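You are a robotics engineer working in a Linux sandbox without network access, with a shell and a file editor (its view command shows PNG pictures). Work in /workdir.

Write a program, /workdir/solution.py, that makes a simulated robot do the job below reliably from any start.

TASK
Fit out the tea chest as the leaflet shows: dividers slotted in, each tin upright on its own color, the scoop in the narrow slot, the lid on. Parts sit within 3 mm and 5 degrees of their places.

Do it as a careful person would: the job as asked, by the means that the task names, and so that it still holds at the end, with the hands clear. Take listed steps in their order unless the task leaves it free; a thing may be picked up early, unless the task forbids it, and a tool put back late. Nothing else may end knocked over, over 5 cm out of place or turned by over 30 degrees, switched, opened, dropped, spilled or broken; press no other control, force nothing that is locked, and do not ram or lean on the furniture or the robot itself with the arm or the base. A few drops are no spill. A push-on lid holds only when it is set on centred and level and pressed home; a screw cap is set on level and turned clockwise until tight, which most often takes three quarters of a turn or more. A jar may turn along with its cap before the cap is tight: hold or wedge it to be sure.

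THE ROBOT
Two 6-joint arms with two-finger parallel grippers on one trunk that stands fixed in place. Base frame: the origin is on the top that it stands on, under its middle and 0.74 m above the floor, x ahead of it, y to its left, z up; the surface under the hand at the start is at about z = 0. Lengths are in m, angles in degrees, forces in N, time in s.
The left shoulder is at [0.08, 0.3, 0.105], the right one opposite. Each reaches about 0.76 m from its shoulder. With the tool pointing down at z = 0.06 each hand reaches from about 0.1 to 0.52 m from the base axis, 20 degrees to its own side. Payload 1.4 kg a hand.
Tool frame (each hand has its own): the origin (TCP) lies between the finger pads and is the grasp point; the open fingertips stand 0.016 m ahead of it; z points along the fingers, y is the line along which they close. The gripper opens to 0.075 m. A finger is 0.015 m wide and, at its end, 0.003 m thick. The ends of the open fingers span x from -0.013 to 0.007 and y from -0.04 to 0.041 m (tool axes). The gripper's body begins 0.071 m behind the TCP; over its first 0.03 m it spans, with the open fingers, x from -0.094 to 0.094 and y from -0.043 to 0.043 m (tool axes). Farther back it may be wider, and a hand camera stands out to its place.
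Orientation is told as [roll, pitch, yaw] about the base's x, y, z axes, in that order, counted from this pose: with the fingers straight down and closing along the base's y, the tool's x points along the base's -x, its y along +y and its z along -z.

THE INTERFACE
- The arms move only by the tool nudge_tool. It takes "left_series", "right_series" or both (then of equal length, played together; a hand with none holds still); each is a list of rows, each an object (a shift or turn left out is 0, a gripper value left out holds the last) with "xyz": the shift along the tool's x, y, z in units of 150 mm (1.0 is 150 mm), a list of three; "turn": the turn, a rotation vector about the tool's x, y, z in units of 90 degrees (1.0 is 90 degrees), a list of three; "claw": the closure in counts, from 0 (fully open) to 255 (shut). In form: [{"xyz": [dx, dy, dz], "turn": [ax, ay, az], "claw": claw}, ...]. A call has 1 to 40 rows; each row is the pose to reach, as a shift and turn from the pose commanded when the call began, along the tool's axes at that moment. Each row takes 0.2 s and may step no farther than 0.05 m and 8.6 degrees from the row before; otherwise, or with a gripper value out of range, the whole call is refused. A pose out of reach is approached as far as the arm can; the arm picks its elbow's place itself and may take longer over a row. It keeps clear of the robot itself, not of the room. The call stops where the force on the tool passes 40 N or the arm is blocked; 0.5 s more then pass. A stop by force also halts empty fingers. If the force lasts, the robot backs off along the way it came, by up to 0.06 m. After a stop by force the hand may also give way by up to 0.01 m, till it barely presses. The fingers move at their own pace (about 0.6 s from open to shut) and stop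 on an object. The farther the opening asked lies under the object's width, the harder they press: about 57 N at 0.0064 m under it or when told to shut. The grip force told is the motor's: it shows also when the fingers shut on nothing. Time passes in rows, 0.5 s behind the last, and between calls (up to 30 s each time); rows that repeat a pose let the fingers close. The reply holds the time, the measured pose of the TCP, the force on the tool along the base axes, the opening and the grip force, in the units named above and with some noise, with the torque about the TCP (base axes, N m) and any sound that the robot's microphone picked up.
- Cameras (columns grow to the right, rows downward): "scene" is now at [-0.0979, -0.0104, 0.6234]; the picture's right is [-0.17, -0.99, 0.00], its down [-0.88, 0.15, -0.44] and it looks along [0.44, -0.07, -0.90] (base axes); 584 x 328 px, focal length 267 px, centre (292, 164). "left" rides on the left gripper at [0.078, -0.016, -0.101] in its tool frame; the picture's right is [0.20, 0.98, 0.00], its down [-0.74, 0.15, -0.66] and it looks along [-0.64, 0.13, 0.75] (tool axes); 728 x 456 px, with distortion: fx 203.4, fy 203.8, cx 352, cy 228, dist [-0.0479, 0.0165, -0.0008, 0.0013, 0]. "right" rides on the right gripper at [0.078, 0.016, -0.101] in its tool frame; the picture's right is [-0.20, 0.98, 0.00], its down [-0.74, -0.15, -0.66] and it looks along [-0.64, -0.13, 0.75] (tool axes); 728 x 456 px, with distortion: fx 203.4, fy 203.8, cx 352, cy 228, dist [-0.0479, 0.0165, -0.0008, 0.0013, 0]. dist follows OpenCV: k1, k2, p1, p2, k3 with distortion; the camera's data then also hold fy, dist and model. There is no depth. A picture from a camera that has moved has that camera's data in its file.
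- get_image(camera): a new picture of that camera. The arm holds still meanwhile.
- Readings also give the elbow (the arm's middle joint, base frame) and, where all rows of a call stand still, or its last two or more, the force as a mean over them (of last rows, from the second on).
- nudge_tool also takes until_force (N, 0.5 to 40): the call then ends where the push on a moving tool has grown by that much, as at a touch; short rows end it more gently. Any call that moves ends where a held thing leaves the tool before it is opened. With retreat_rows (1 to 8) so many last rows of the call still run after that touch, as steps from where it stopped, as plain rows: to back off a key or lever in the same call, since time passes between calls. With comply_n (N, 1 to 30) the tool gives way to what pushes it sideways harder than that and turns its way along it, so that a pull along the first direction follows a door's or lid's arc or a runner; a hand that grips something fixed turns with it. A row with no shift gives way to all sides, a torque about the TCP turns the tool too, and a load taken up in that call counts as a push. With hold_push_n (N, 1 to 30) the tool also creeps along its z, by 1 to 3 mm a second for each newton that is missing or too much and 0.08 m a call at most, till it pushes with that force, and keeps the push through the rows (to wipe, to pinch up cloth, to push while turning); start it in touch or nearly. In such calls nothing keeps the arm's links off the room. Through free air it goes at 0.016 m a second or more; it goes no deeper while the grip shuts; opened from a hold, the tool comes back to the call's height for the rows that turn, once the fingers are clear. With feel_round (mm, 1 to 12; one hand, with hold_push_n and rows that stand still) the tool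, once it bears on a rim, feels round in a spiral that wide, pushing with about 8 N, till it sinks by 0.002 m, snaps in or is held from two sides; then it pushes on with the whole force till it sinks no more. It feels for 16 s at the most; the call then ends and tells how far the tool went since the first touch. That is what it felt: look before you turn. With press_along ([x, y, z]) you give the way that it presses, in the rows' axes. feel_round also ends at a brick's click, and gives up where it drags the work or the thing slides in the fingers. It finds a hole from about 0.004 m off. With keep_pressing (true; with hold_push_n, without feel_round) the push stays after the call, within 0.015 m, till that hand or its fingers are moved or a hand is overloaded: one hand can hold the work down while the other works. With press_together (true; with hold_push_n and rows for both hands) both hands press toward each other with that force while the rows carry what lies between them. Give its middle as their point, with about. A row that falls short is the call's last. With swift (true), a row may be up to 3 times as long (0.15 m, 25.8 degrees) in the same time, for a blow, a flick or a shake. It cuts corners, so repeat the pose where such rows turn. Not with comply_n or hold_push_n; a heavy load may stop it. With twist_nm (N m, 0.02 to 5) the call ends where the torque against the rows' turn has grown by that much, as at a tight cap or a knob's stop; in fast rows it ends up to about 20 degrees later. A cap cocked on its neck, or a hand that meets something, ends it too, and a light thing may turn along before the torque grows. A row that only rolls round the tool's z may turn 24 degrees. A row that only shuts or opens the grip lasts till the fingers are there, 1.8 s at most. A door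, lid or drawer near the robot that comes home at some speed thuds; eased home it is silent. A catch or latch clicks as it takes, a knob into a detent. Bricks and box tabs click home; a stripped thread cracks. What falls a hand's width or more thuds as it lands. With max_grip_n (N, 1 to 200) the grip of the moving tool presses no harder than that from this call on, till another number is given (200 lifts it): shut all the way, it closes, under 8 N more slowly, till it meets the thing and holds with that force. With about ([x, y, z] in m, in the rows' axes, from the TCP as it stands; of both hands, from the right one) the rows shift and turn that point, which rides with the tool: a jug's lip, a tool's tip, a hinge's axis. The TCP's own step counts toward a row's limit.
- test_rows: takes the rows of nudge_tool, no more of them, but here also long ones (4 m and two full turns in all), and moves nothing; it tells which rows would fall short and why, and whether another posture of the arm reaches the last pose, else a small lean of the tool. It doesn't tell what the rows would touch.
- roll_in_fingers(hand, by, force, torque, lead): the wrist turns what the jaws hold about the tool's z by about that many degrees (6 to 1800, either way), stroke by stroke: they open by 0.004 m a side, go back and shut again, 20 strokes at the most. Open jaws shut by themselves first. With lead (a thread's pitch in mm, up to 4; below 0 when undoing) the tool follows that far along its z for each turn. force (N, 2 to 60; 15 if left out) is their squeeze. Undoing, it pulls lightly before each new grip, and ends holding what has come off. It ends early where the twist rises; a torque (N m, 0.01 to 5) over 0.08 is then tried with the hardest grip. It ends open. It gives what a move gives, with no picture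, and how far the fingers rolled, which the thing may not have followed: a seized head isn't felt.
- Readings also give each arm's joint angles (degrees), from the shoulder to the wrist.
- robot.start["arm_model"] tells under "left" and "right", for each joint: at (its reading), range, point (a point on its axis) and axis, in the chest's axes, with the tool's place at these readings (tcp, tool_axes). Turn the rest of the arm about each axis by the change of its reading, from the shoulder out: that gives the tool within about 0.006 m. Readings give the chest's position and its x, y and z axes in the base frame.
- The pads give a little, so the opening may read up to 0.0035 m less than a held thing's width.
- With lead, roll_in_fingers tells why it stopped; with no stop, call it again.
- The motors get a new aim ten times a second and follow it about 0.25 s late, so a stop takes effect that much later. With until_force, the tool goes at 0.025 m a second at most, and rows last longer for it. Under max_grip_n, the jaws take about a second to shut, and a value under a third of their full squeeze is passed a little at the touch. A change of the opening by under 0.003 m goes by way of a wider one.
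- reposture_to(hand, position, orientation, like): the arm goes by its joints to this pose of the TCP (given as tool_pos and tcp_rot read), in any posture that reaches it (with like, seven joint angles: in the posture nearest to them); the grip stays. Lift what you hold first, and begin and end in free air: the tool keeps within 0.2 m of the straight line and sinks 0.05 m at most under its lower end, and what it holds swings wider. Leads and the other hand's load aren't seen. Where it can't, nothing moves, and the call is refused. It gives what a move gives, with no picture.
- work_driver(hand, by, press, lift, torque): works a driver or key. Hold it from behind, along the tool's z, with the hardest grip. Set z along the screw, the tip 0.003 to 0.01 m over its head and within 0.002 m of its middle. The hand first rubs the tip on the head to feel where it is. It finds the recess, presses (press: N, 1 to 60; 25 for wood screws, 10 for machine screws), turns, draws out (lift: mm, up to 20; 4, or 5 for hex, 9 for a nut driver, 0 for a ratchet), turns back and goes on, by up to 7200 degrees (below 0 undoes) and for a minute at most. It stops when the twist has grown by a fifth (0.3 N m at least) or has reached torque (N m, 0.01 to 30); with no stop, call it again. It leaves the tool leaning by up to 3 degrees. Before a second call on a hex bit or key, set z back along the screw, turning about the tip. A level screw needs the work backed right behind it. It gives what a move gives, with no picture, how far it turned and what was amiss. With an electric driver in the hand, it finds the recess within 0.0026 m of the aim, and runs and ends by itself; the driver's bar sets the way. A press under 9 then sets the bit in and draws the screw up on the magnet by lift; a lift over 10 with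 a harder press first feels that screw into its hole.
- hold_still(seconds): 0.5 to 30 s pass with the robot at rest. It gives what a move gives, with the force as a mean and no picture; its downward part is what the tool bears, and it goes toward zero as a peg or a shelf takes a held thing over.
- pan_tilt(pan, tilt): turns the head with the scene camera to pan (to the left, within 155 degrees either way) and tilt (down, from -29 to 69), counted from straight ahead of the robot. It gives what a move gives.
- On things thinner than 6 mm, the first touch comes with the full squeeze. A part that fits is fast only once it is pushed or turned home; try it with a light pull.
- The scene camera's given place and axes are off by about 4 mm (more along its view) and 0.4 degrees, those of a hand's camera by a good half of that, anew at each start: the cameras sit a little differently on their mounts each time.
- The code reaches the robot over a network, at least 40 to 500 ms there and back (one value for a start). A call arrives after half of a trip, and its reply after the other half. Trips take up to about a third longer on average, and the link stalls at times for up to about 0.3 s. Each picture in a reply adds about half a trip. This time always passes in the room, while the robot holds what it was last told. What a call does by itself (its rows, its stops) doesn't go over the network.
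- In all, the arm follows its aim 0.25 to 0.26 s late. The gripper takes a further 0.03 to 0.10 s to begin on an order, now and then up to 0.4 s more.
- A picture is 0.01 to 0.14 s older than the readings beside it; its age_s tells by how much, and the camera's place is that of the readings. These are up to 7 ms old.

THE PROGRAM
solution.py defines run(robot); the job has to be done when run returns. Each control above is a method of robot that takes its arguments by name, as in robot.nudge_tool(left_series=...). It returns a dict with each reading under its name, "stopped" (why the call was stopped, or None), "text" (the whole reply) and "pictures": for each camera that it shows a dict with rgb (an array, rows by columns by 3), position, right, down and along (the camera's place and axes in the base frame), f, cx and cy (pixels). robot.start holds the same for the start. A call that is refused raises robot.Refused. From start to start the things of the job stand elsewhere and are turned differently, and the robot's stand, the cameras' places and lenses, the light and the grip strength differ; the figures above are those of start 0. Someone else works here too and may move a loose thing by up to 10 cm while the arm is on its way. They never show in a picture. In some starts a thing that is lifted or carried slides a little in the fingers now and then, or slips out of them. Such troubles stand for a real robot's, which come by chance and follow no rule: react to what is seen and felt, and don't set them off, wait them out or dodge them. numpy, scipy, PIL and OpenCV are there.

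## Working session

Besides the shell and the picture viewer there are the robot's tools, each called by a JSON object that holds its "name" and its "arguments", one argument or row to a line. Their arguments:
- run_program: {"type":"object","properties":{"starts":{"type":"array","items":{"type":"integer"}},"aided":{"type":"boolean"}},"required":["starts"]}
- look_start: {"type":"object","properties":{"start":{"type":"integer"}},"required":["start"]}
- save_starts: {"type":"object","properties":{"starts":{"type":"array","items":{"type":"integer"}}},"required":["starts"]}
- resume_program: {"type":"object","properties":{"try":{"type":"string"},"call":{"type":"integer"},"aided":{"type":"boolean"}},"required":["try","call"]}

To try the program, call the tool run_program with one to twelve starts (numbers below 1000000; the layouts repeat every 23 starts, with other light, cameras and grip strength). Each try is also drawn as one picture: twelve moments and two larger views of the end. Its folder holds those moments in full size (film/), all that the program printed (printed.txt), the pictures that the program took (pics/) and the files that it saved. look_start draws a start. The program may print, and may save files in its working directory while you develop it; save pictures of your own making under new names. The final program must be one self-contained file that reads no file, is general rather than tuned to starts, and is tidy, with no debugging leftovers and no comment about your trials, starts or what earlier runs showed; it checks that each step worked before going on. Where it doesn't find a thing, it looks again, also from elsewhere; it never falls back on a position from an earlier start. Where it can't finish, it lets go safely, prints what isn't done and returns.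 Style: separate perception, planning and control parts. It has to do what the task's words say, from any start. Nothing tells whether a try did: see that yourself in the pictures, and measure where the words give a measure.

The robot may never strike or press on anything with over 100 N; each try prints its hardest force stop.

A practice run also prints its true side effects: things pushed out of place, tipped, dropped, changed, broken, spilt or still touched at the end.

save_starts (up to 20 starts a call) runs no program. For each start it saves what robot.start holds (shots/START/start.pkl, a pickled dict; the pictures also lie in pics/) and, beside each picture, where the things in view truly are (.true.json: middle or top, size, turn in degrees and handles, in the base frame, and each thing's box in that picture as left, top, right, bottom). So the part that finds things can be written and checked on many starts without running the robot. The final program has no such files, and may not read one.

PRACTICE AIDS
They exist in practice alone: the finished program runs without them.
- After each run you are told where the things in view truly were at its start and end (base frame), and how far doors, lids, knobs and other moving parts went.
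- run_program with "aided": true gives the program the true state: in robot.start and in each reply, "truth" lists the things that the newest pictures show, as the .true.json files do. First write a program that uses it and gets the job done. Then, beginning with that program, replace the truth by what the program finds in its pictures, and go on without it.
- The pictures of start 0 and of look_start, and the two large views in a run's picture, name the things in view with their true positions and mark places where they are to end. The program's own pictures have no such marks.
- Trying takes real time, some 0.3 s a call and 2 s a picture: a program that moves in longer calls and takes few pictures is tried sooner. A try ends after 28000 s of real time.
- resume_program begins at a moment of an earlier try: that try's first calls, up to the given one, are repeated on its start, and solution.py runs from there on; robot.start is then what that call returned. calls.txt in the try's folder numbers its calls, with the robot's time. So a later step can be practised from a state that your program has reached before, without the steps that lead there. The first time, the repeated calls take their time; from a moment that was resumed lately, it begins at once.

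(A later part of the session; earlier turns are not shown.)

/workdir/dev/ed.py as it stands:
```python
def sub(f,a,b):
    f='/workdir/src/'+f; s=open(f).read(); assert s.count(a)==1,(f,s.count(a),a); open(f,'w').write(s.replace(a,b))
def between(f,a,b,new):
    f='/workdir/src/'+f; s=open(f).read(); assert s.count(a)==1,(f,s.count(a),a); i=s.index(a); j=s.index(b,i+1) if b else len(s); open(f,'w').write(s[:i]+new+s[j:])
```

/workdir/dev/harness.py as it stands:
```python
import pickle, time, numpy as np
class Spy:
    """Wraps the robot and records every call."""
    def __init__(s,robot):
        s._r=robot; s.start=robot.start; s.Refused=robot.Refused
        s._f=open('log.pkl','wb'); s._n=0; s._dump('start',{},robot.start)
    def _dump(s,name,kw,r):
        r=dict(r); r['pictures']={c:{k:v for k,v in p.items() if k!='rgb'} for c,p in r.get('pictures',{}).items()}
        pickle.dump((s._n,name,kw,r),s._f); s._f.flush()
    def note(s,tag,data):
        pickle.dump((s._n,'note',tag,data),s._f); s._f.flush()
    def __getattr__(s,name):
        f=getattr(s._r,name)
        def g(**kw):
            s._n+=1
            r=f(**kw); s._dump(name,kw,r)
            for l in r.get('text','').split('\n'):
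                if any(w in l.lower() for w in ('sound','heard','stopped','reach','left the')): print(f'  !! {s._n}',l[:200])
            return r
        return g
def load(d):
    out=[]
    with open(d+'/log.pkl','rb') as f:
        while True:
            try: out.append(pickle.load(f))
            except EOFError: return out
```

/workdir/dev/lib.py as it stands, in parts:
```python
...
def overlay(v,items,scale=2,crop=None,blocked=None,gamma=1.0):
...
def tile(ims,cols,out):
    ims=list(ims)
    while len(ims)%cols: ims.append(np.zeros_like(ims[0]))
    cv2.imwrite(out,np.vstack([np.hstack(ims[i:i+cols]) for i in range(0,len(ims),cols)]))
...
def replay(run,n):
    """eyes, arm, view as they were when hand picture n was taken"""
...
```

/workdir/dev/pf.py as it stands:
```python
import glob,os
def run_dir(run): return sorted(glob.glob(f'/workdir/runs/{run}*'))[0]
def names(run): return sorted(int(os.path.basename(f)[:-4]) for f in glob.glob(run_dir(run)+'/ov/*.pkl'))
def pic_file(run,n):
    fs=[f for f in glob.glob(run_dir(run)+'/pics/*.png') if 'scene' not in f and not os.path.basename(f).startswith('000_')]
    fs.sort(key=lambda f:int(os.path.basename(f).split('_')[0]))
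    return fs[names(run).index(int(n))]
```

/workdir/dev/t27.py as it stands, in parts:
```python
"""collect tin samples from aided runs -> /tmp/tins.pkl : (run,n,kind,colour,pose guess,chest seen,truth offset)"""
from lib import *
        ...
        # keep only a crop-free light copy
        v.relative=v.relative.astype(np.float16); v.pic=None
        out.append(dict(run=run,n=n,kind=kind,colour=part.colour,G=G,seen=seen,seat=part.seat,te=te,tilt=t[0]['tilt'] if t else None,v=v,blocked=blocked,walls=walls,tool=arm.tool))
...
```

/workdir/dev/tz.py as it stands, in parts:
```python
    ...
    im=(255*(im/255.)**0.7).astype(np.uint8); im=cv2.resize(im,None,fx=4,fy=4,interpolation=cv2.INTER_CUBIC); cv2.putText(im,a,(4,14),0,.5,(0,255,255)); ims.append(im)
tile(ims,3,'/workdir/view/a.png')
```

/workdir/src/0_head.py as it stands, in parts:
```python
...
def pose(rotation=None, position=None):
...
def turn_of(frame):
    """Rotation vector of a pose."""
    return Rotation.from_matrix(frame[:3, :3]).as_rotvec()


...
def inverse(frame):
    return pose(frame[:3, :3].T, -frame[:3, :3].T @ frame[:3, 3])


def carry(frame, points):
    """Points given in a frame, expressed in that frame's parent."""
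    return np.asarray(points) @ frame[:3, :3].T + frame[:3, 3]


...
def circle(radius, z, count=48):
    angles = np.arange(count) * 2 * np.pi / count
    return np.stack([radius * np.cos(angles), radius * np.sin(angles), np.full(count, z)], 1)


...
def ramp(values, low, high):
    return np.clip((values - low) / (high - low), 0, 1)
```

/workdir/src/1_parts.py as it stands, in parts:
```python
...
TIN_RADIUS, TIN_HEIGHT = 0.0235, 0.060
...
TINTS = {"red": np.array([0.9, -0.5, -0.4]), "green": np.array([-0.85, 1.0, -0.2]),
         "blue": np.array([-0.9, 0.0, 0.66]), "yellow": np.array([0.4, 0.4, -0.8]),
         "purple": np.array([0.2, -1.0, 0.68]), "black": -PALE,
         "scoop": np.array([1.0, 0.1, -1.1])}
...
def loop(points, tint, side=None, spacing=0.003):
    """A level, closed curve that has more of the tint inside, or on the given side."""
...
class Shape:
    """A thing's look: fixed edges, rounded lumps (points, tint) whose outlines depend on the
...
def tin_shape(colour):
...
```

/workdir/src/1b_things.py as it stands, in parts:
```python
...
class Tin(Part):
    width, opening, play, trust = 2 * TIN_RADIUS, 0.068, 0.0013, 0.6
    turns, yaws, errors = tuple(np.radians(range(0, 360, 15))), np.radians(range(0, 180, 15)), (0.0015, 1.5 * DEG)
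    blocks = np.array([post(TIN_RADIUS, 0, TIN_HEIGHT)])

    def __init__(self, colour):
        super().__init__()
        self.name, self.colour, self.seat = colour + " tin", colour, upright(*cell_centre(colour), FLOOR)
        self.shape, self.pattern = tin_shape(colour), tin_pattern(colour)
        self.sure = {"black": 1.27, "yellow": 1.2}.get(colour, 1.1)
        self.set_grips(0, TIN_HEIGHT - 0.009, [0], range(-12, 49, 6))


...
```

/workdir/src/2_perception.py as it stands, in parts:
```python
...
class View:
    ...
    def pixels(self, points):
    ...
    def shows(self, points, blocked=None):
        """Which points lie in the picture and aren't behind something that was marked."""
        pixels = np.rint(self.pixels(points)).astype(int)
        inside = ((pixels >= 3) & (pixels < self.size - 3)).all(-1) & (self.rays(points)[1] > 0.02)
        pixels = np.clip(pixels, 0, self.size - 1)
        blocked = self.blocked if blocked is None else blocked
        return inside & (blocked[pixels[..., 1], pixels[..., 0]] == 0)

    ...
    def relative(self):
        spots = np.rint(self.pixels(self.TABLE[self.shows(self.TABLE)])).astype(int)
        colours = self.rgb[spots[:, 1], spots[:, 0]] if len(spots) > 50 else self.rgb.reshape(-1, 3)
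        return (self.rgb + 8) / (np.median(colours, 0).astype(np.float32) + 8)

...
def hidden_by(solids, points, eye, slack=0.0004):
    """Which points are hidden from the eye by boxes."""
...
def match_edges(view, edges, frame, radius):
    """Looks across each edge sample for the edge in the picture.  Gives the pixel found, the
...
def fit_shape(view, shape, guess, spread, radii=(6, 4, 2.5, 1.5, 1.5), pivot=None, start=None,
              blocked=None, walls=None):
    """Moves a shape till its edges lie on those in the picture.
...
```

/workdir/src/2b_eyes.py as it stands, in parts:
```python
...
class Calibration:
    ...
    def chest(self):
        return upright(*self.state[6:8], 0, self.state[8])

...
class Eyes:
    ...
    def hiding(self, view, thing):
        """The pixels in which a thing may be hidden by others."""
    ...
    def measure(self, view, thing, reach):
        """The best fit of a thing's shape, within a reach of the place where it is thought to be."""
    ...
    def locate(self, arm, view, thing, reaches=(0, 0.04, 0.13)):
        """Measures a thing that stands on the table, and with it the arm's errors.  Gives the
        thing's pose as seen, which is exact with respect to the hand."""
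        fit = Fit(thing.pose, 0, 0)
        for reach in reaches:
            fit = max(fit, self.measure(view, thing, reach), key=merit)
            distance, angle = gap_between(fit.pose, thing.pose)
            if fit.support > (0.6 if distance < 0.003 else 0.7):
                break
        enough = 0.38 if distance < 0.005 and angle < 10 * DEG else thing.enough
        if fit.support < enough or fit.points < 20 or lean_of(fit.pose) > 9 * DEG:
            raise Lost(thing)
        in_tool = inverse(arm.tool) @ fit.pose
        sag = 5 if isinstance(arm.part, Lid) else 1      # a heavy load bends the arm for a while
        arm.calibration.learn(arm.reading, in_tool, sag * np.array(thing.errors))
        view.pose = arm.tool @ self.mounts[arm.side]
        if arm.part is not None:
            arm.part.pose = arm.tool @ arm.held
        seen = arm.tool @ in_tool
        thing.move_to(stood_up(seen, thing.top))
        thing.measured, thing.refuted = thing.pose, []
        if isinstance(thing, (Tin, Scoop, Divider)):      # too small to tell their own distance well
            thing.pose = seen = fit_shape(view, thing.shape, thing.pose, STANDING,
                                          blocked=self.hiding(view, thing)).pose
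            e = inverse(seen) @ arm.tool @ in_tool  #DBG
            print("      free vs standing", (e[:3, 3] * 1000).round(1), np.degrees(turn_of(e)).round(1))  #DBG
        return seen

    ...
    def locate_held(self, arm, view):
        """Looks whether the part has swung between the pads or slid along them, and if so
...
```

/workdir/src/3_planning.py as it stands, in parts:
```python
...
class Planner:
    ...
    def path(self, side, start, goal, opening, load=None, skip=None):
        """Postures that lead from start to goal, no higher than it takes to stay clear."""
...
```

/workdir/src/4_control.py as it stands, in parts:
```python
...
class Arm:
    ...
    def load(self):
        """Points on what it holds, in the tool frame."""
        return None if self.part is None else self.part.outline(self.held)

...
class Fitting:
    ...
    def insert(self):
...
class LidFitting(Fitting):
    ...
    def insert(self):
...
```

```bash
cd /workdir/dev; echo $PYTHONPATH; python - <<'EOF'
s=open('t27.py').read()
s=s.replace("v.relative=v.relative.astype(np.float16); v.pic=None","""v.pic=None; cc=v.pixels(carry(G,0.035*Z)).round().astype(int); R=90; x0,y0=np.clip(cc-R,0,v.size-2*R); cut=lambda a:a[y0:y0+2*R,x0:x0+2*R].copy()
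        v.relative=cut(v.relative); blocked=cut(blocked); v.blocked=cut(v.blocked); v.centre=v.centre-[x0,y0]; v.size=np.array([2*R,2*R])""").replace('/tmp/tins.pkl','/workdir/dev/tins.pkl')
open('t27.py','w').write(s)
EOF
python t27.py 034_start2 034_start3 035_start69 035_start70 035_start74 035_start75 >/dev/null; python t28.py old; echo; python t28.py
```

```text
blue    topfar +0.07±0.14(1.0) topside -0.18±0.17(1.0) topnear +0.41±0.32(1.0) band +0.53±0.61(0.8) side +0.05±0.58(0.6) bottom +0.08±0.08(0.9) sup +0.70±0.10(1.0)
green   topfar +0.03±0.07(1.0) topside -0.11±0.09(1.0) topnear +0.01±0.18(1.0) band -0.00±0.14(0.9) side -0.02±0.24(0.7) bottom +0.01±0.11(0.9) sup +0.80±0.06(1.0)
red     topfar -0.01±0.03(1.0) topside +0.01±0.04(1.0) topnear -0.02±0.11(1.0) band -0.01±0.17(0.9) side +0.73±0.57(0.6) bottom -0.06±0.07(0.9) sup +0.75±0.09(1.0)
black   topfar +0.01±0.05(1.0) topside +0.02±0.20(1.0) topnear -0.06±0.15(1.0) band -0.01±0.10(1.0) side +0.86±0.60(0.6) bottom -0.03±0.08(0.9) sup +0.75±0.08(1.0)
purple  topfar +0.03±0.08(1.0) topside -0.12±0.11(1.0) topnear +0.13±0.16(1.0) band +0.26±0.30(0.9) side +0.61±0.54(0.6) bottom +0.07±0.10(0.9) sup +0.72±0.09(1.0)
yellow  topfar -0.05±0.08(1.0) topside +0.13±0.10(1.0) topnear -0.08±0.14(1.0) band -0.08±0.11(0.9) side +0.57±0.52(0.5) bottom -0.09±0.05(1.0) sup +0.73±0.09(1.0)

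blue    topfar +0.07±0.10(1.0) topside -0.14±0.11(1.0) topnear -0.10±0.28(1.0) band -0.07±0.16(0.8) side +0.00±0.34(0.6) bottom -0.04±0.15(0.9) sup +0.73±0.07(1.0)
green   topfar +0.02±0.07(1.0) topside -0.10±0.08(1.0) topnear -0.03±0.16(1.0) band -0.03±0.12(0.9) side -0.07±0.23(0.7) bottom -0.01±0.07(0.9) sup +0.77±0.06(1.0)
red     topfar -0.02±0.04(1.0) topside +0.02±0.05(1.0) topnear -0.11±0.12(1.0) band -0.08±0.13(0.9) side +0.73±0.57(0.6) bottom -0.09±0.07(0.9) sup +0.74±0.09(1.0)
black   topfar +0.01±0.05(1.0) topside +0.02±0.20(1.0) topnear -0.06±0.15(1.0) band -0.01±0.10(1.0) side +0.86±0.60(0.6) bottom -0.03±0.08(0.9) sup +0.75±0.08(1.0)
purple  topfar -0.02±0.06(1.0) topside -0.11±0.11(1.0) topnear -0.07±0.19(1.0) band -0.05±0.15(0.9) side +0.62±0.62(0.6) bottom -0.06±0.10(0.9) sup +0.72±0.08(1.0)
yellow  topfar -0.06±0.06(1.0) topside +0.14±0.11(1.0) topnear -0.13±0.16(1.0) band -0.13±0.09(0.9) side +0.59±0.54(0.5) bottom -0.13±0.08(1.0) sup +0.72±0.08(1.0)034_start2 81
034_start3 145
035_start69 220
035_start70 246
035_start74 301
035_start75 397
```

```bash
cd /workdir/dev; cat > t29.py <<'EOF'
"""bundle fit of the tin's three circles"""
from lib import *
D=pickle.load(open('tins.pkl','rb'))
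core=tin_shape('red').solids
def shape(col,p):
    t=TINTS[col]; return Shape([loop(circle(p[0],p[1],96),t),loop(circle(p[2],p[3],96),t,-Z),loop(circle(p[4],p[5],96),t,Z)],solids=core)
def fit(d,sh):
    v=d['v']
    if d['kind']=='within': return fit_shape(v,sh,d['G'],[0.003,0.003,1e-5,1e-4,1e-4,1e-4],(4,2.5,1.5,1.5),blocked=d['blocked'],walls=d['walls'])
    return fit_shape(v,sh,d['G'],[0.006]*3+[4*DEG]*3,(4,2.5,1.5,1.5),blocked=d['blocked'],walls=d['walls'])
def run(D,p,prior,it=3):
  p0=p.copy()
  for it in range(it):
    H=np.diag(1/prior**2); g=H@(p-p0); ss=[]
    for d in D:
        v=d['v']; sh=shape(d['colour'],p); f=fit(d,sh); G=f.pose; ss.append(f.support)
        if f.support<0.5: continue
        e=sh.edges[~hidden_by(sh.solids,sh.edges[:,:3],carry(inverse(G),v.pose[:3,3]))]; P=carry(G,e[:,:3]); s=v.shows(P,d['blocked'])
        if d['walls']: b=inverse(d['walls'][0]); s&=~hidden_by(d['walls'][1],carry(b,P),carry(b,v.pose[:3,3]))
        e=e[s]; P=P[s]; fo,n,c=match_edges(v,e,G,1.5); u=v.pixels(P); r=((u-fo)*n).sum(1); w=ramp(c,0.015,0.1)/(1+(r/0.5)**2)**2/0.4**2
        pull=np.stack([((v.pixels(P+1e-5*a)-u)*n).sum(1)/1e-5 for a in G[:3,:3].T],1)
        A=np.hstack([pull,np.cross(e[:,:3],pull)[:,:2]]); A=A[:,:2] if d['kind']=='within' else A
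        k=np.where(e[:,2]>0.055,0,np.where(e[:,2]>0.02,1,2)); rad=e[:,:2]/np.hypot(*e[:,:2].T)[:,None]
        B=np.zeros((len(e),6)); B[np.arange(len(e)),2*k]=(pull[:,:2]*rad).sum(1); B[np.arange(len(e)),2*k+1]=pull[:,2]
        Ai=np.linalg.inv(A.T@(A*w[:,None])+np.eye(A.shape[1])*100); C=A.T@(B*w[:,None])
        H+=0.05*(B.T@(B*w[:,None])-C.T@Ai@C); g+=0.05*(B.T@(w*r)-C.T@Ai@(A.T@(w*r)))
    p=p-np.linalg.solve(H,g)
  print((p*1000).round(2),'+-',(np.sqrt(np.diag(np.linalg.inv(H)))*1000).round(2),'sup',np.mean(ss).round(2),len(D))
  return p
if __name__=='__main__':
    p=np.array([.0221,.06,.0235,.0442,.0233,.0046]); prior=np.array([.001,.0003,.0003,.001,.0003,.002])
    q=run(D,p,prior)
    for col in CELLS: print(col,end=' '); run([d for d in D if d['colour']==col],q,np.array([.001,.00001,.00001,.001,.00001,.002]),2)
EOF
time python t29.py
```

```text
[21.93 59.98 23.39 44.44 23.33  4.82] +- [0.06 0.27 0.09 0.33 0.11 0.47] sup 0.87 397
blue [22.   59.98 23.39 44.51 23.33  5.48] +- [0.07 0.01 0.01 0.18 0.01 0.54] sup 0.82 93
green [21.98 59.98 23.39 44.45 23.33  5.52] +- [0.1  0.01 0.01 0.24 0.01 0.67] sup 0.86 60
red [21.79 59.98 23.39 44.63 23.33  4.23] +- [0.1  0.01 0.01 0.25 0.01 0.71] sup 0.91 57
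black [21.78 59.98 23.39 44.65 23.33  4.56] +- [0.1  0.01 0.01 0.27 0.01 0.78] sup 0.93 47
purple [21.98 59.98 23.39 44.38 23.33  5.02] +- [0.07 0.01 0.01 0.21 0.01 0.68] sup 0.86 73
yellow [21.8  59.98 23.39 44.52 23.33  4.06] +- [0.09 0.01 0.01 0.22 0.01 0.6 ] sup 0.9 67
real	0m20.633s
user	0m20.605s
sys	0m0.200s
```

```bash
cd /workdir/dev; cat > /tmp/e3.py <<'EOF'
import sys; sys.path.insert(0,'/workdir/dev')
from ed import *
between('1_parts.py','def tin_shape(colour):','def scoop_shape','''def tin_shape(colour):
    """The colour shows on top, and between the steel of the cap and that of the foot."""
    rings = [(0.0219, TIN_HEIGHT, None), (0.0234, 0.0445, -Z), (0.0233, 0.0048, Z)]
    core = [box(-x, x, -y, y, 0, TIN_HEIGHT - 0.001) for x, y, _ in circle(TIN_RADIUS + 0.0002, 0, 32)[1:8]]
    return Shape([loop(circle(radius, z, 96), TINTS[colour], side) for radius, z, side in rings], solids=core)


''')
EOF
python /tmp/e3.py; cat > t30.py <<'EOF'
from lib import *
D=pickle.load(open('tins.pkl','rb')); E={}; last=None
for d in D:
    v=d['v']; t=Tin(d['colour']); key=(d['run'],d['colour'])
    if d['kind']=='within':
        f=fit_shape(v,t.shape,d['G'],t.leeway,(4,2.5,1.5,1.5),blocked=d['blocked'],walls=d['walls'])
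    elif d['kind']=='held':
        f=max((fit_shape(v,t.shape,d['G'],t.give,(4,2.5,1.5,1.5),d['tool']@pose(position=0.006*Z),np.array([x,0,z,0,p*DEG,0]),walls=d['walls']) for x,z,p in SLIDES[:4]),key=merit)
    else: f=fit_shape(v,t.shape,d['G'],[0.006]*3+[2*DEG]*3,blocked=d['blocked'])
    h=inverse(d['tool'])@f.pose; c=carry(h,0.03*Z)*1000
    s=f"{d['run'][4:]} {d['colour'][:3]} {d['n']} {d['kind'][:4]} sup {f.support:.2f} n {f.points} intool {c.round(1)} pitch {np.degrees(np.arctan2(h[0,2],-h[2,2])):.1f}"
    if d['kind']!='table' and d['te'] is not None and d['te'][2]<0.05:
        e=carry(inverse(d['seen']@d['seat'])@f.pose,0.03*Z)-0.03*Z-d['te']; tx=(inverse(d['seen'])@d['tool'])[:2,0]; tx/=np.linalg.norm(tx)
        e=np.array([e[:2]@tx,e[:2]@[-tx[1],tx[0]],e[2]])*1000; s+=f" z {d['te'][2]*1000:.0f} err {e.round(1)}"
        E.setdefault((d['kind'],d['te'][2]<0.008),[]).append(e)
    if len(sys.argv)>1 and sys.argv[1] in s: print(s)
for k,e in E.items(): print(k,len(e),np.mean(e,0).round(2),np.std(e,0).round(2))
EOF
python t30.py "start70 blu"; python t30.py "start2 " | head -82
```

```text
start70 blu 105 tabl sup 0.78 n 73 intool [-8.6 -6.  75.2] pitch -5.6
start70 blu 107 tabl sup 0.77 n 71 intool [ 4.7  0.7 53.6] pitch -6.0
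start70 blu 110 tabl sup 0.83 n 54 intool [ 2.3  0.3 28.3] pitch -5.9
start70 blu 113 held sup 0.76 n 50 intool [ 2.3 -0.1 28.4] pitch -5.8
start70 blu 115 held sup 0.68 n 45 intool [ 2.2 -0.1 28.4] pitch -5.6
start70 blu 117 held sup 0.65 n 43 intool [ 2.5 -0.1 27.8] pitch -5.6 z 45 err [0.6 0.9 0.5]
start70 blu 119 held sup 0.58 n 39 intool [ 2.4 -0.1 28. ] pitch -5.7 z 33 err [ 0.5  0.7 -0.4]
start70 blu 121 held sup 0.58 n 25 intool [ 3.1 -0.1 27.3] pitch -6.3 z 3 err [0.4 0.5 0.2]
start70 blu 123 held sup 0.59 n 29 intool [ 3.1 -0.1 27.2] pitch -6.2 z 2 err [1.3 0.4 0.3]
start70 blu 125 held sup 0.57 n 28 intool [ 3.1 -0.1 27.4] pitch -6.4 z 2 err [ 1.3  0.5 -0.1]
start70 blu 127 held sup 0.63 n 29 intool [ 3.3 -0.  27.2] pitch -6.5 z 1 err [0.8 0.1 0.7]
start70 blu 129 held sup 0.67 n 30 intool [ 3.  -0.  27.6] pitch -6.4 z 0 err [0.9 1.  0.5]
start70 blu 131 held sup 0.69 n 31 intool [ 3.  -0.  27.5] pitch -6.3 z 0 err [1.5 0.2 0.4]
start70 blu 133 held sup 0.71 n 32 intool [ 3.2 -0.  27.5] pitch -6.8 z 0 err [1.6 0.1 0.4]
start70 blu 136 with sup 0.63 n 50 intool [11.6  2.7 77.8] pitch -7.4 z 0 err [-0.1  1.   0.1]
start70 blu 138 with sup 0.66 n 54 intool [ 5.   1.  73.2] pitch -5.5 z 0 err [-0.   1.1  0.1]
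start70 blu 140 with sup 0.69 n 55 intool [ 3.2 -0.1 53.4] pitch -5.8 z 0 err [0.1 1.1 0.1]
start70 blu 143 with sup 0.80 n 39 intool [ 1.4  0.4 29.5] pitch -6.1 z 0 err [0.2 0.9 0. ]
start70 blu 146 held sup 0.80 n 53 intool [ 0.7  0.  30.4] pitch -5.5
start70 blu 148 held sup 0.75 n 50 intool [ 0.8  0.  30.4] pitch -5.7
start70 blu 150 held sup 0.72 n 49 intool [ 1.   0.1 29.8] pitch -5.5 z 46 err [-0.2  1.   0.3]
start70 blu 152 held sup 0.71 n 47 intool [ 1.   0.1 29.8] pitch -5.3 z 33 err [0.2 0.5 0.3]
start70 blu 154 held sup 0.84 n 36 intool [ 1.5  0.1 29.4] pitch -6.0 z 3 err [1.  0.8 0.1]
start70 blu 156 held sup 0.84 n 37 intool [ 1.7  0.1 29.1] pitch -6.3 z 2 err [0.6 1.  0.3]
start70 blu 158 held sup 0.76 n 35 intool [ 1.5  0.  29.3] pitch -6.1 z 1 err [0.6 0.6 0.1]
start70 blu 161 with sup 0.65 n 54 intool [10.8  0.8 79.5] pitch -8.8 z 0 err [0.1 0.8 0. ]
('held', np.False_) 77 [-0.25  0.05 -0.03] [0.89 0.73 0.6 ]
('held', np.True_) 92 [-0.28  0.14  0.05] [0.75 0.45 0.58]
('within', np.True_) 50 [-0.34  0.06 -0.01] [0.44 0.5  0.11]
start2 blu 105 tabl sup 0.88 n 84 intool [12.2 81.9 69.9] pitch -23.1
start2 blu 107 tabl sup 0.88 n 81 intool [30.  -0.9 63.1] pitch -29.4
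start2 blu 109 tabl sup 0.88 n 81 intool [24.   0.3 43.9] pitch -29.5
start2 blu 112 tabl sup 0.84 n 54 intool [13.1  0.4 23.6] pitch -29.9
start2 blu 115 held sup 0.80 n 51 intool [13.1  0.5 23.7] pitch -29.9 z 34 err [ 2.2 -2.7  1.9]
start2 blu 124 tabl sup 0.82 n 76 intool [ 5.9  2.9 65.8] pitch -11.1
start2 blu 126 tabl sup 0.80 n 74 intool [11.8 -0.9 48.4] pitch -11.4
start2 blu 129 tabl sup 0.87 n 58 intool [ 6.3 -0.  25.3] pitch -11.8
start2 blu 132 held sup 0.84 n 56 intool [ 6.  -0.3 26.5] pitch -12.4
start2 blu 134 held sup 0.86 n 58 intool [ 6.2 -0.2 25.7] pitch -11.9
start2 blu 136 held sup 0.79 n 53 intool [ 6.2 -0.2 25.5] pitch -11.9 z 48 err [-0.2 -0.6  0. ]
start2 blu 138 held sup 0.87 n 58 intool [ 6.3 -0.3 25.5] pitch -12.1 z 47 err [-0.5 -0.3 -0.4]
start2 blu 140 held sup 0.86 n 57 intool [ 6.5 -0.2 25.4] pitch -12.2 z 34 err [-0.5 -0.8 -0.4]
start2 blu 142 held sup 0.95 n 40 intool [ 6.4 -0.2 25.4] pitch -12.0 z 5 err [-0.8 -0.6  0.1]
start2 blu 144 held sup 0.95 n 41 intool [ 6.6 -0.2 25.5] pitch -12.7 z 6 err [-0.2 -0.5 -0.3]
start2 blu 146 held sup 0.88 n 37 intool [ 6.4 -0.3 25.5] pitch -12.2 z 0 err [-0.  -0.4 -0.3]
start2 blu 149 with sup 0.83 n 60 intool [18.2 -1.  75.2] pitch -12.4 z 0 err [-0.6 -1.2  0. ]
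start2 gre 151 tabl sup 0.75 n 68 intool [ 0.  -2.7 70.3] pitch -0.8
start2 gre 153 tabl sup 0.82 n 74 intool [ 1.4  0.6 51. ] pitch -0.6
start2 gre 156 tabl sup 0.79 n 54 intool [ 2.2 -0.1 27.7] pitch -0.1
start2 gre 159 held sup 0.80 n 55 intool [ 2.  -0.2 28.2] pitch 0.1
start2 gre 161 held sup 0.80 n 55 intool [ 2.1 -0.2 28.2] pitch -0.1
start2 gre 163 held sup 0.71 n 49 intool [ 2.2 -0.2 27.7] pitch 0.3 z 46 err [-0.7  0.3  0.2]
start2 gre 165 held sup 0.71 n 49 intool [ 2.2 -0.2 27.7] pitch 0.1 z 46 err [-0.5 -0.  -0.1]
start2 gre 167 held sup 0.71 n 48 intool [ 2.6 -0.2 27.7] pitch -0.9 z 31 err [-0.6  0.1 -0.1]
start2 gre 169 held sup 0.81 n 41 intool [ 2.9 -0.2 27.3] pitch -0.9 z 4 err [-0.3 -0.2  0.4]
start2 gre 171 held sup 0.75 n 38 intool [ 2.9 -0.2 27.5] pitch -1.1 z 4 err [ 0.3 -0.2  0.4]
start2 gre 173 held sup 0.74 n 39 intool [ 2.3 -0.2 27.4] pitch 0.0 z 5 err [-0.1 -0.3  0.4]
start2 gre 175 held sup 0.74 n 39 intool [ 2.3 -0.2 27.7] pitch -0.2 z 4 err [-0.2 -0.6  0.3]
start2 gre 177 held sup 0.80 n 39 intool [ 3.2 -0.2 26.9] pitch -0.9 z 0 err [ 0.8 -0.3  0.9]
start2 gre 180 with sup 0.75 n 56 intool [ 2.4 -0.  79. ] pitch -0.3 z 0 err [-0.5  0.   0. ]
start2 red 182 tabl sup 0.79 n 71 intool [ 4.4  6.6 71.5] pitch 0.1
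start2 red 184 tabl sup 0.80 n 73 intool [ 1.   1.  51.9] pitch -0.4
start2 red 187 tabl sup 0.86 n 58 intool [ 1.7  0.2 26.3] pitch 0.1
start2 red 190 held sup 0.72 n 50 intool [ 1.7 -0.5 26.3] pitch 0.2
start2 red 192 held sup 0.72 n 50 intool [ 1.6 -0.5 26.6] pitch 0.0
start2 red 194 held sup 0.77 n 53 intool [ 1.5 -0.5 26.6] pitch 0.2 z 45 err [-0.5  1.  -0.1]
start2 red 196 held sup 0.76 n 53 intool [ 1.4 -0.5 26.7] pitch 0.2 z 46 err [-0.4  0.6 -0.6]
start2 red 198 held sup 0.76 n 53 intool [ 1.5 -0.5 26.6] pitch 0.1 z 45 err [-0.3 -0.1  0.4]
start2 red 200 held sup 0.69 n 48 intool [ 2.  -0.5 26.4] pitch -0.4 z 32 err [0.5 0.1 0. ]
start2 red 202 held sup 0.80 n 40 intool [ 1.6 -0.5 27.1] pitch -0.5 z 5 err [ 0.2  0.7 -0.5]
start2 red 204 held sup 0.77 n 41 intool [ 1.7 -0.5 26.9] pitch -0.3 z 5 err [0.1 0.3 0.2]
start2 red 206 held sup 0.74 n 39 intool [ 1.6 -0.5 26.9] pitch -0.4 z 5 err [-0.6  0.2 -0.1]
start2 red 208 held sup 0.84 n 40 intool [ 1.8 -0.5 26.8] pitch -0.5 z 1 err [-0.4  0.2 -0.2]
start2 red 211 with sup 0.84 n 62 intool [ 0.9  1.8 79. ] pitch -0.5 z 0 err [-0.1  0.2 -0.2]
start2 bla 213 tabl sup 0.92 n 84 intool [-1.5  2.2 73.2] pitch -1.0
start2 bla 215 tabl sup 0.88 n 81 intool [-0.6 -0.2 54.9] pitch -0.5
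start2 bla 218 tabl sup 0.94 n 63 intool [-0.2 -0.2 28.8] pitch -0.7
start2 bla 221 held sup 0.91 n 61 intool [-0.3 -0.1 28.2] pitch 0.1
start2 bla 223 held sup 0.91 n 61 intool [-0.3 -0.1 28.2] pitch 0.1
start2 bla 225 held sup 0.89 n 60 intool [-0.4 -0.1 28.3] pitch 0.1 z 45 err [-0.7 -1.1 -0.1]
start2 bla 227 held sup 0.87 n 59 intool [-0.3 -0.1 28.3] pitch 0.0 z 31 err [-1.  -1.1  0.2]
start2 bla 229 held sup 0.96 n 44 intool [ 0.3 -0.1 28.4] pitch -1.0 z 3 err [-0.3 -0.9  0.8]
start2 bla 231 held sup 1.00 n 44 intool [ 0.4 -0.1 28.4] pitch -1.2 z 0 err [-0.1 -0.8  0.3]
start2 bla 234 with sup 0.96 n 69 intool [-0.1 -0.4 79.2] pitch -0.2 z 0 err [-0.6 -1.3 -0.2]
start2 pur 236 tabl sup 0.85 n 77 intool [ 8.9  3.3 68.9] pitch -5.6
start2 pur 238 tabl sup 0.84 n 76 intool [ 5.   1.4 51. ] pitch -5.8
start2 pur 241 tabl sup 0.89 n 57 intool [ 4.5 -0.  24.4] pitch -5.8
start2 pur 244 held sup 0.74 n 48 intool [ 4.  -0.3 25.2] pitch -5.3
start2 pur 246 held sup 0.83 n 53 intool [ 4.3 -0.3 24.4] pitch -5.3
start2 pur 248 held sup 0.85 n 55 intool [ 4.2 -0.3 24.8] pitch -5.3 z 46 err [-1.3  0.1 -0.1]
start2 pur 250 held sup 0.72 n 46 intool [ 4.3 -0.3 24.6] pitch -5.4 z 32 err [-1.   0.1 -0.4]
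start2 pur 252 held sup 0.78 n 35 intool [ 4.9 -0.3 23.8] pitch -5.9 z 6 err [0.4 0.7 0.8]
start2 pur 254 held sup 0.82 n 36 intool [ 4.9 -0.3 23.6] pitch -5.8 z 5 err [-0.3 -0.1  1. ]
start2 pur 256 held sup 0.81 n 35 intool [ 5.  -0.3 23.8] pitch -6.0 z 5 err [-0.2 -0.1  0.1]
start2 pur 258 held sup 0.84 n 36 intool [ 5.  -0.3 23.6] pitch -6.0 z 4 err [-0.2  0.1  1.1]
start2 pur 260 held sup 0.86 n 38 intool [ 5.  -0.3 23.8] pitch -6.2 z 6 err [-0.2  0.2  0.3]
start2 pur 262 held sup 0.84 n 36 intool [ 5.1 -0.3 23.8] pitch -6.1 z 5 err [-0.1  0.2  0.9]
start2 pur 264 held sup 0.79 n 33 intool [ 4.8 -0.3 24.7] pitch -6.4 z 2 err [-0.8 -0.1 -0.8]
start2 pur 267 with sup 0.72 n 53 intool [ 1.9  0.9 77.1] pitch -6.9 z 0 err [-0.3  0.2 -0. ]
start2 yel 269 tabl sup 0.85 n 78 intool [10.2  4.  70.7] pitch -11.8
start2 yel 271 tabl sup 0.83 n 77 intool [ 9.8  1.3 50.6] pitch -11.6
start2 yel 274 tabl sup 0.90 n 59 intool [ 4.6 -0.1 26.5] pitch -12.0
start2 yel 277 held sup 0.84 n 55 intool [ 4.8 -0.4 26.1] pitch -12.0
start2 yel 279 held sup 0.79 n 52 intool [ 4.8 -0.4 26.1] pitch -11.8
start2 yel 281 held sup 0.87 n 57 intool [ 4.8 -0.4 26.2] pitch -12.0 z 45 err [0.5 0.7 0.5]
start2 yel 283 held sup 0.82 n 53 intool [ 4.7 -0.4 26.2] pitch -11.9 z 33 err [-0.4  0.4  0.1]
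start2 yel 285 held sup 0.95 n 38 intool [ 4.6 -0.4 26.6] pitch -12.2 z 5 err [-0.7  1.  -0.1]
start2 yel 287 held sup 0.95 n 38 intool [ 4.8 -0.4 26.5] pitch -12.3 z 5 err [-0.6  0.6  0.1]
start2 yel 289 held sup 0.97 n 40 intool [ 4.5 -0.4 26.6] pitch -12.1 z 1 err [-0.6  0.3  0.1]
start2 yel 292 with sup 0.84 n 58 intool [13.5  0.6 76. ] pitch -11.8 z 0 err [ 0.   0.5 -0.2]
('held', np.False_) 77 [-0.25  0.05 -0.03] [0.89 0.73 0.6 ]
```

```bash
cd /workdir/dev; python - <<'EOF'
from ed import *
sub('2b_eyes.py','isinstance(thing, (Tin, Scoop, Divider)):      # too small','isinstance(thing, (Scoop, Divider)):      # too flat')
sub('1b_things.py','0.068, 0.0013, 0.6','0.068, 0.0013, 0.5')
sub('1b_things.py','(0.0015, 1.5 * DEG)','(0.001, DEG)')
EOF
cat > t31.py <<'EOF'
"""chest overlays with blocked regions: run:n ..."""
from lib import *
ims=[]
for a in sys.argv[1:]:
    run,n=a.split(':'); eyes,arm,v=replay(run,int(n)); w=eyes.workplace
    if arm.part is not None: eyes.locate_held(arm,v)
    for r in (0,0.04,0.13):
        f=eyes.measure(v,w.chest,r); d=inverse(w.chest.pose)@f.pose; print(a,r,round(f.support,2),f.points,(d[:3,3]*1000).round(1),np.degrees(turn_of(d)).round(1))
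    ims.append(overlay(v,[(w.chest.shape,f.pose)],2,(350,250),blocked=eyes.hiding(v,w.chest)))
tile(ims,2,'/workdir/view/a.png')
EOF
python t31.py 035_start69:535 035_start74:284 035_start75:289 035_start75:489 | grep -v held
```

```text
035_start69:535 0 0.75 270 [4.1 1.3 1.2] [ 0.  -1.4 -0. ]
035_start69:535 0.04 0.75 268 [4.1 1.3 1.3] [ 0.  -1.5 -0. ]
035_start69:535 0.13 0.75 268 [4.1 1.3 1.3] [ 0.  -1.5 -0. ]
035_start74:284 0 0.28 134 [1.4 4.1 1.1] [ 2.8 -0.5 -0.2]
035_start74:284 0.04 0.44 147 [18.9  6.8  1.5] [-1.3  0.5 -1.2]
035_start74:284 0.13 0.44 147 [18.9  6.8  1.5] [-1.3  0.5 -1.2]
035_start75:289 0 0.28 132 [-6.1 -2.2 -0.6] [ 0.1  4.1 -0.5]
035_start75:289 0.04 0.5 301 [-4.9 41.5  5.7] [ 0.1 -0.9 -0.5]
035_start75:289 0.13 0.5 302 [-4.9 41.5  5.7] [ 0.1 -0.9 -0.5]
035_start75:489 0 0.96 136 [ 0.1 -2.3  0.1] [-0.1  0.3  0. ]
035_start75:489 0.04 0.96 136 [ 0.  -2.4  0. ] [-0.1  0.3  0. ]
035_start75:489 0.13 0.96 136 [ 0.  -2.4  0. ] [-0.1  0.3  0. ]
```

View /workdir/view/a.png

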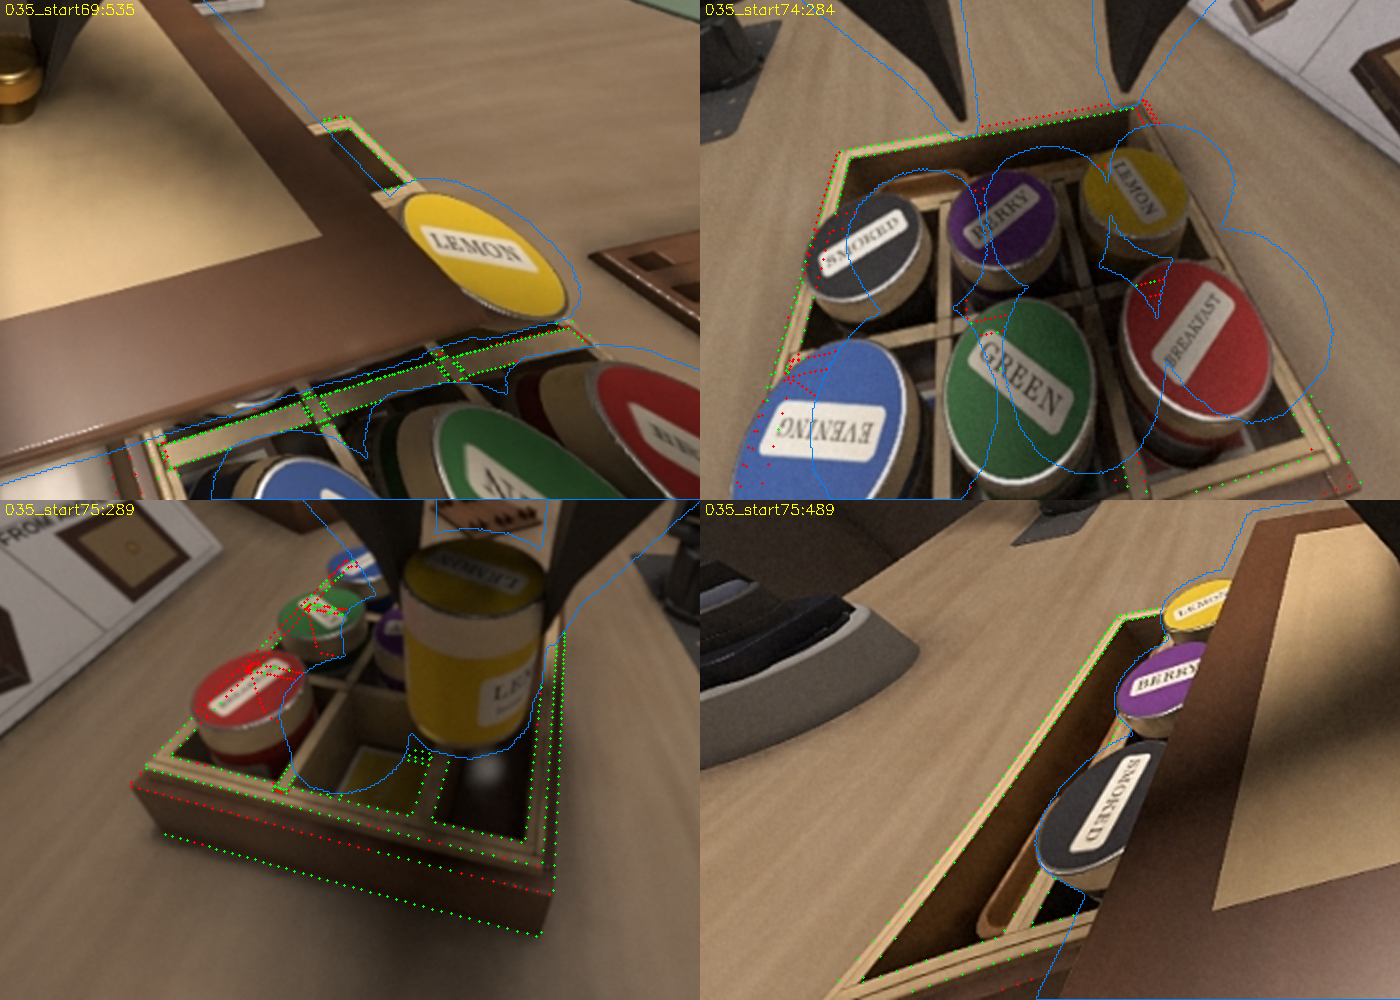

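```bash
cd /workdir; for s in 69 74 75; do echo "#### $s"; grep -n -B7 "!! .*topped" runs/035_start$s/trace.txt | cut -c1-200 | head -30; tail -8 runs/035_start$s/trace.txt | cut -c1-200; done
```

```text
#### 69
991-  find 989 {'che': 0.71}
992-  find 991 {'che': 0.71}
993-  SETBACK the chest can't be found
994-Stopped, as the chest can't be found. Not in place: lid.
995-    [996] held 0.11 n 30 | 0.25 n 65 [-0.8  0.6 -0. ] [-0.1  1.   0.9] | 0.89 n 241 [-0.4 -0.4 -1.1] [-5.3 10.4  1.1]
996-     MOVED 1
997-     MOVED 1.6
998:  !! 997 stopped in row 4 (right hand): the force on the tool passed its limit at 58 N (the readings are from after the stop); the commanded pose is now the measured one
999-While withdrawing, the right arm was stopped: stopped in row 4 (right hand): the force on the tool passed its limit at 58 N (the readings are from after the stop); the commanded pose is now the me
1000-    [1000] held 0.07 n 20 | 0.89 n 249 [-0.5  0.2 -1.6] [ 2.2 12.7  0.4] | 0.90 n 250 [-0.5  0.1 -1.6] [ 2.2 12.7  0.4]
1001-     MOVED 1
1002:  !! 1002 stopped in row 3 (right hand): the force on the tool passed its limit at 51 N (the readings are from after the stop); the commanded pose is now the measured one
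  !! 997 stopped in row 4 (right hand): the force on the tool passed its limit at 58 N (the readings are from after the stop); the commanded pose is now the measured one
While withdrawing, the right arm was stopped: stopped in row 4 (right hand): the force on the tool passed its limit at 58 N (the readings are from after the stop); the commanded pose is now the measur
    [1000] held 0.07 n 20 | 0.89 n 249 [-0.5  0.2 -1.6] [ 2.2 12.7  0.4] | 0.90 n 250 [-0.5  0.1 -1.6] [ 2.2 12.7  0.4]
     MOVED 1
  !! 1002 stopped in row 3 (right hand): the force on the tool passed its limit at 51 N (the readings are from after the stop); the commanded pose is now the measured one
While withdrawing, the right arm was stopped: stopped in row 3 (right hand): the force on the tool passed its limit at 51 N (the readings are from after the stop); the commanded pose is now the measur
    [1005] held 0.11 n 32 | 0.18 n 53 [-0.4 -0.4 -0.2] [ 1.3 24.5  0.6] | 0.13 n 35 [ 0.6 -0.3 -3.8] [-0.8  0.8 -0.9]
real time 2225
#### 74
536-  plan lid -1  inf
537-  SETBACK no arm can bring the lid to its place
538-  plan lid -1  inf
539-  SETBACK no arm can bring the lid to its place
540-Stopped, as no arm can bring the lid to its place. Not in place: lid.
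541-    [512] held 0.07 n 15 | 0.49 n 116 [-0.4 -0.1 -0. ] [ 4.2 14.7 -0.4] | 0.90 n 229 [-0.4 -0.2 -0.2] [ 4.3 15.  -0.4]
542-     MOVED 1
543:  !! 514 stopped in row 3 (right hand): the force on the tool passed its limit at 48 N (the readings are from after the stop); the commanded pose is now the measured one
Stopped, as no arm can bring the lid to its place. Not in place: lid.
    [512] held 0.07 n 15 | 0.49 n 116 [-0.4 -0.1 -0. ] [ 4.2 14.7 -0.4] | 0.90 n 229 [-0.4 -0.2 -0.2] [ 4.3 15.  -0.4]
     MOVED 1
  !! 514 stopped in row 3 (right hand): the force on the tool passed its limit at 48 N (the readings are from after the stop); the commanded pose is now the measured one
While withdrawing, the right arm was stopped: stopped in row 3 (right hand): the force on the tool passed its limit at 48 N (the readings are from after the stop); the commanded pose is now the measur
    [517] held 0.02 n 5 | 0.19 n 53 [-0.1  0.3 -0.1] [ 0.1 32.7  0. ] | 0.07 n 16 [-2.2 -0.2 -2.8] [ -0.3 -10.1  -0.7]
     MOVED 1
real time 1169
#### 75
810-  find 923 {'che': 0.71}
811-  find 925 {'che': 0.71}
812-  find 927 {'che': 0.71}
813-  SETBACK the chest can't be found
814-Stopped, as the chest can't be found. Not in place: lid.
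815-    [932] held 0.11 n 23 | 0.75 n 200 [ 0.5 -0.5  0.1] [ 2.8  5.2 -1.8] | 0.68 n 176 [ 0.5 -0.3 -0.1] [ 2.9  5.4 -1.7]
816-     MOVED 1
817:  !! 934 stopped in row 5 (right hand): the force on the tool passed its limit at 52 N (the readings are from after the stop); the commanded pose is now the measured one
818-While withdrawing, the right arm was stopped: stopped in row 5 (right hand): the force on the tool passed its limit at 52 N (the readings are from after the stop); the commanded pose is now the me
819-    [937] held 0.11 n 25 | 0.24 n 61 [ 0.5 -1.3  0.1] [-1.8 -1.1 -0.8] | 0.22 n 58 [ 0.3 -0.1  1.9] [-0.3 -0.8 -0.9]
820-     MOVED 1
821:  !! 939 stopped in row 5 (right hand): the force on the tool passed its limit at 56 N (the readings are from after the stop); the commanded pose is now the measured one
822-While withdrawing, the right arm was stopped: stopped in row 5 (right hand): the force on the tool passed its limit at 56 N (the readings are from after the stop); the commanded pose is now the me
823-    [942] held 0.17 n 41 | 0.26 n 65 [ 0.2  0.5 -0.1] [-0.4 -1.1  0.1] | 0.28 n 61 [-0.4 -0.   6. ] [ 0.2 -5.7 -0.9]
824:  !! 944 stopped in row 5 (right hand): the force on the tool passed its limit at 55 N (the readings are from after the stop); the commanded pose is now the measured one
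    [937] held 0.11 n 25 | 0.24 n 61 [ 0.5 -1.3  0.1] [-1.8 -1.1 -0.8] | 0.22 n 58 [ 0.3 -0.1  1.9] [-0.3 -0.8 -0.9]
     MOVED 1
  !! 939 stopped in row 5 (right hand): the force on the tool passed its limit at 56 N (the readings are from after the stop); the commanded pose is now the measured one
While withdrawing, the right arm was stopped: stopped in row 5 (right hand): the force on the tool passed its limit at 56 N (the readings are from after the stop); the commanded pose is now the measur
    [942] held 0.17 n 41 | 0.26 n 65 [ 0.2  0.5 -0.1] [-0.4 -1.1  0.1] | 0.28 n 61 [-0.4 -0.   6. ] [ 0.2 -5.7 -0.9]
  !! 944 stopped in row 5 (right hand): the force on the tool passed its limit at 55 N (the readings are from after the stop); the commanded pose is now the measured one
While withdrawing, the right arm was stopped: stopped in row 5 (right hand): the force on the tool passed its limit at 55 N (the readings are from after the stop); the commanded pose is now the measur
real time 2244
```

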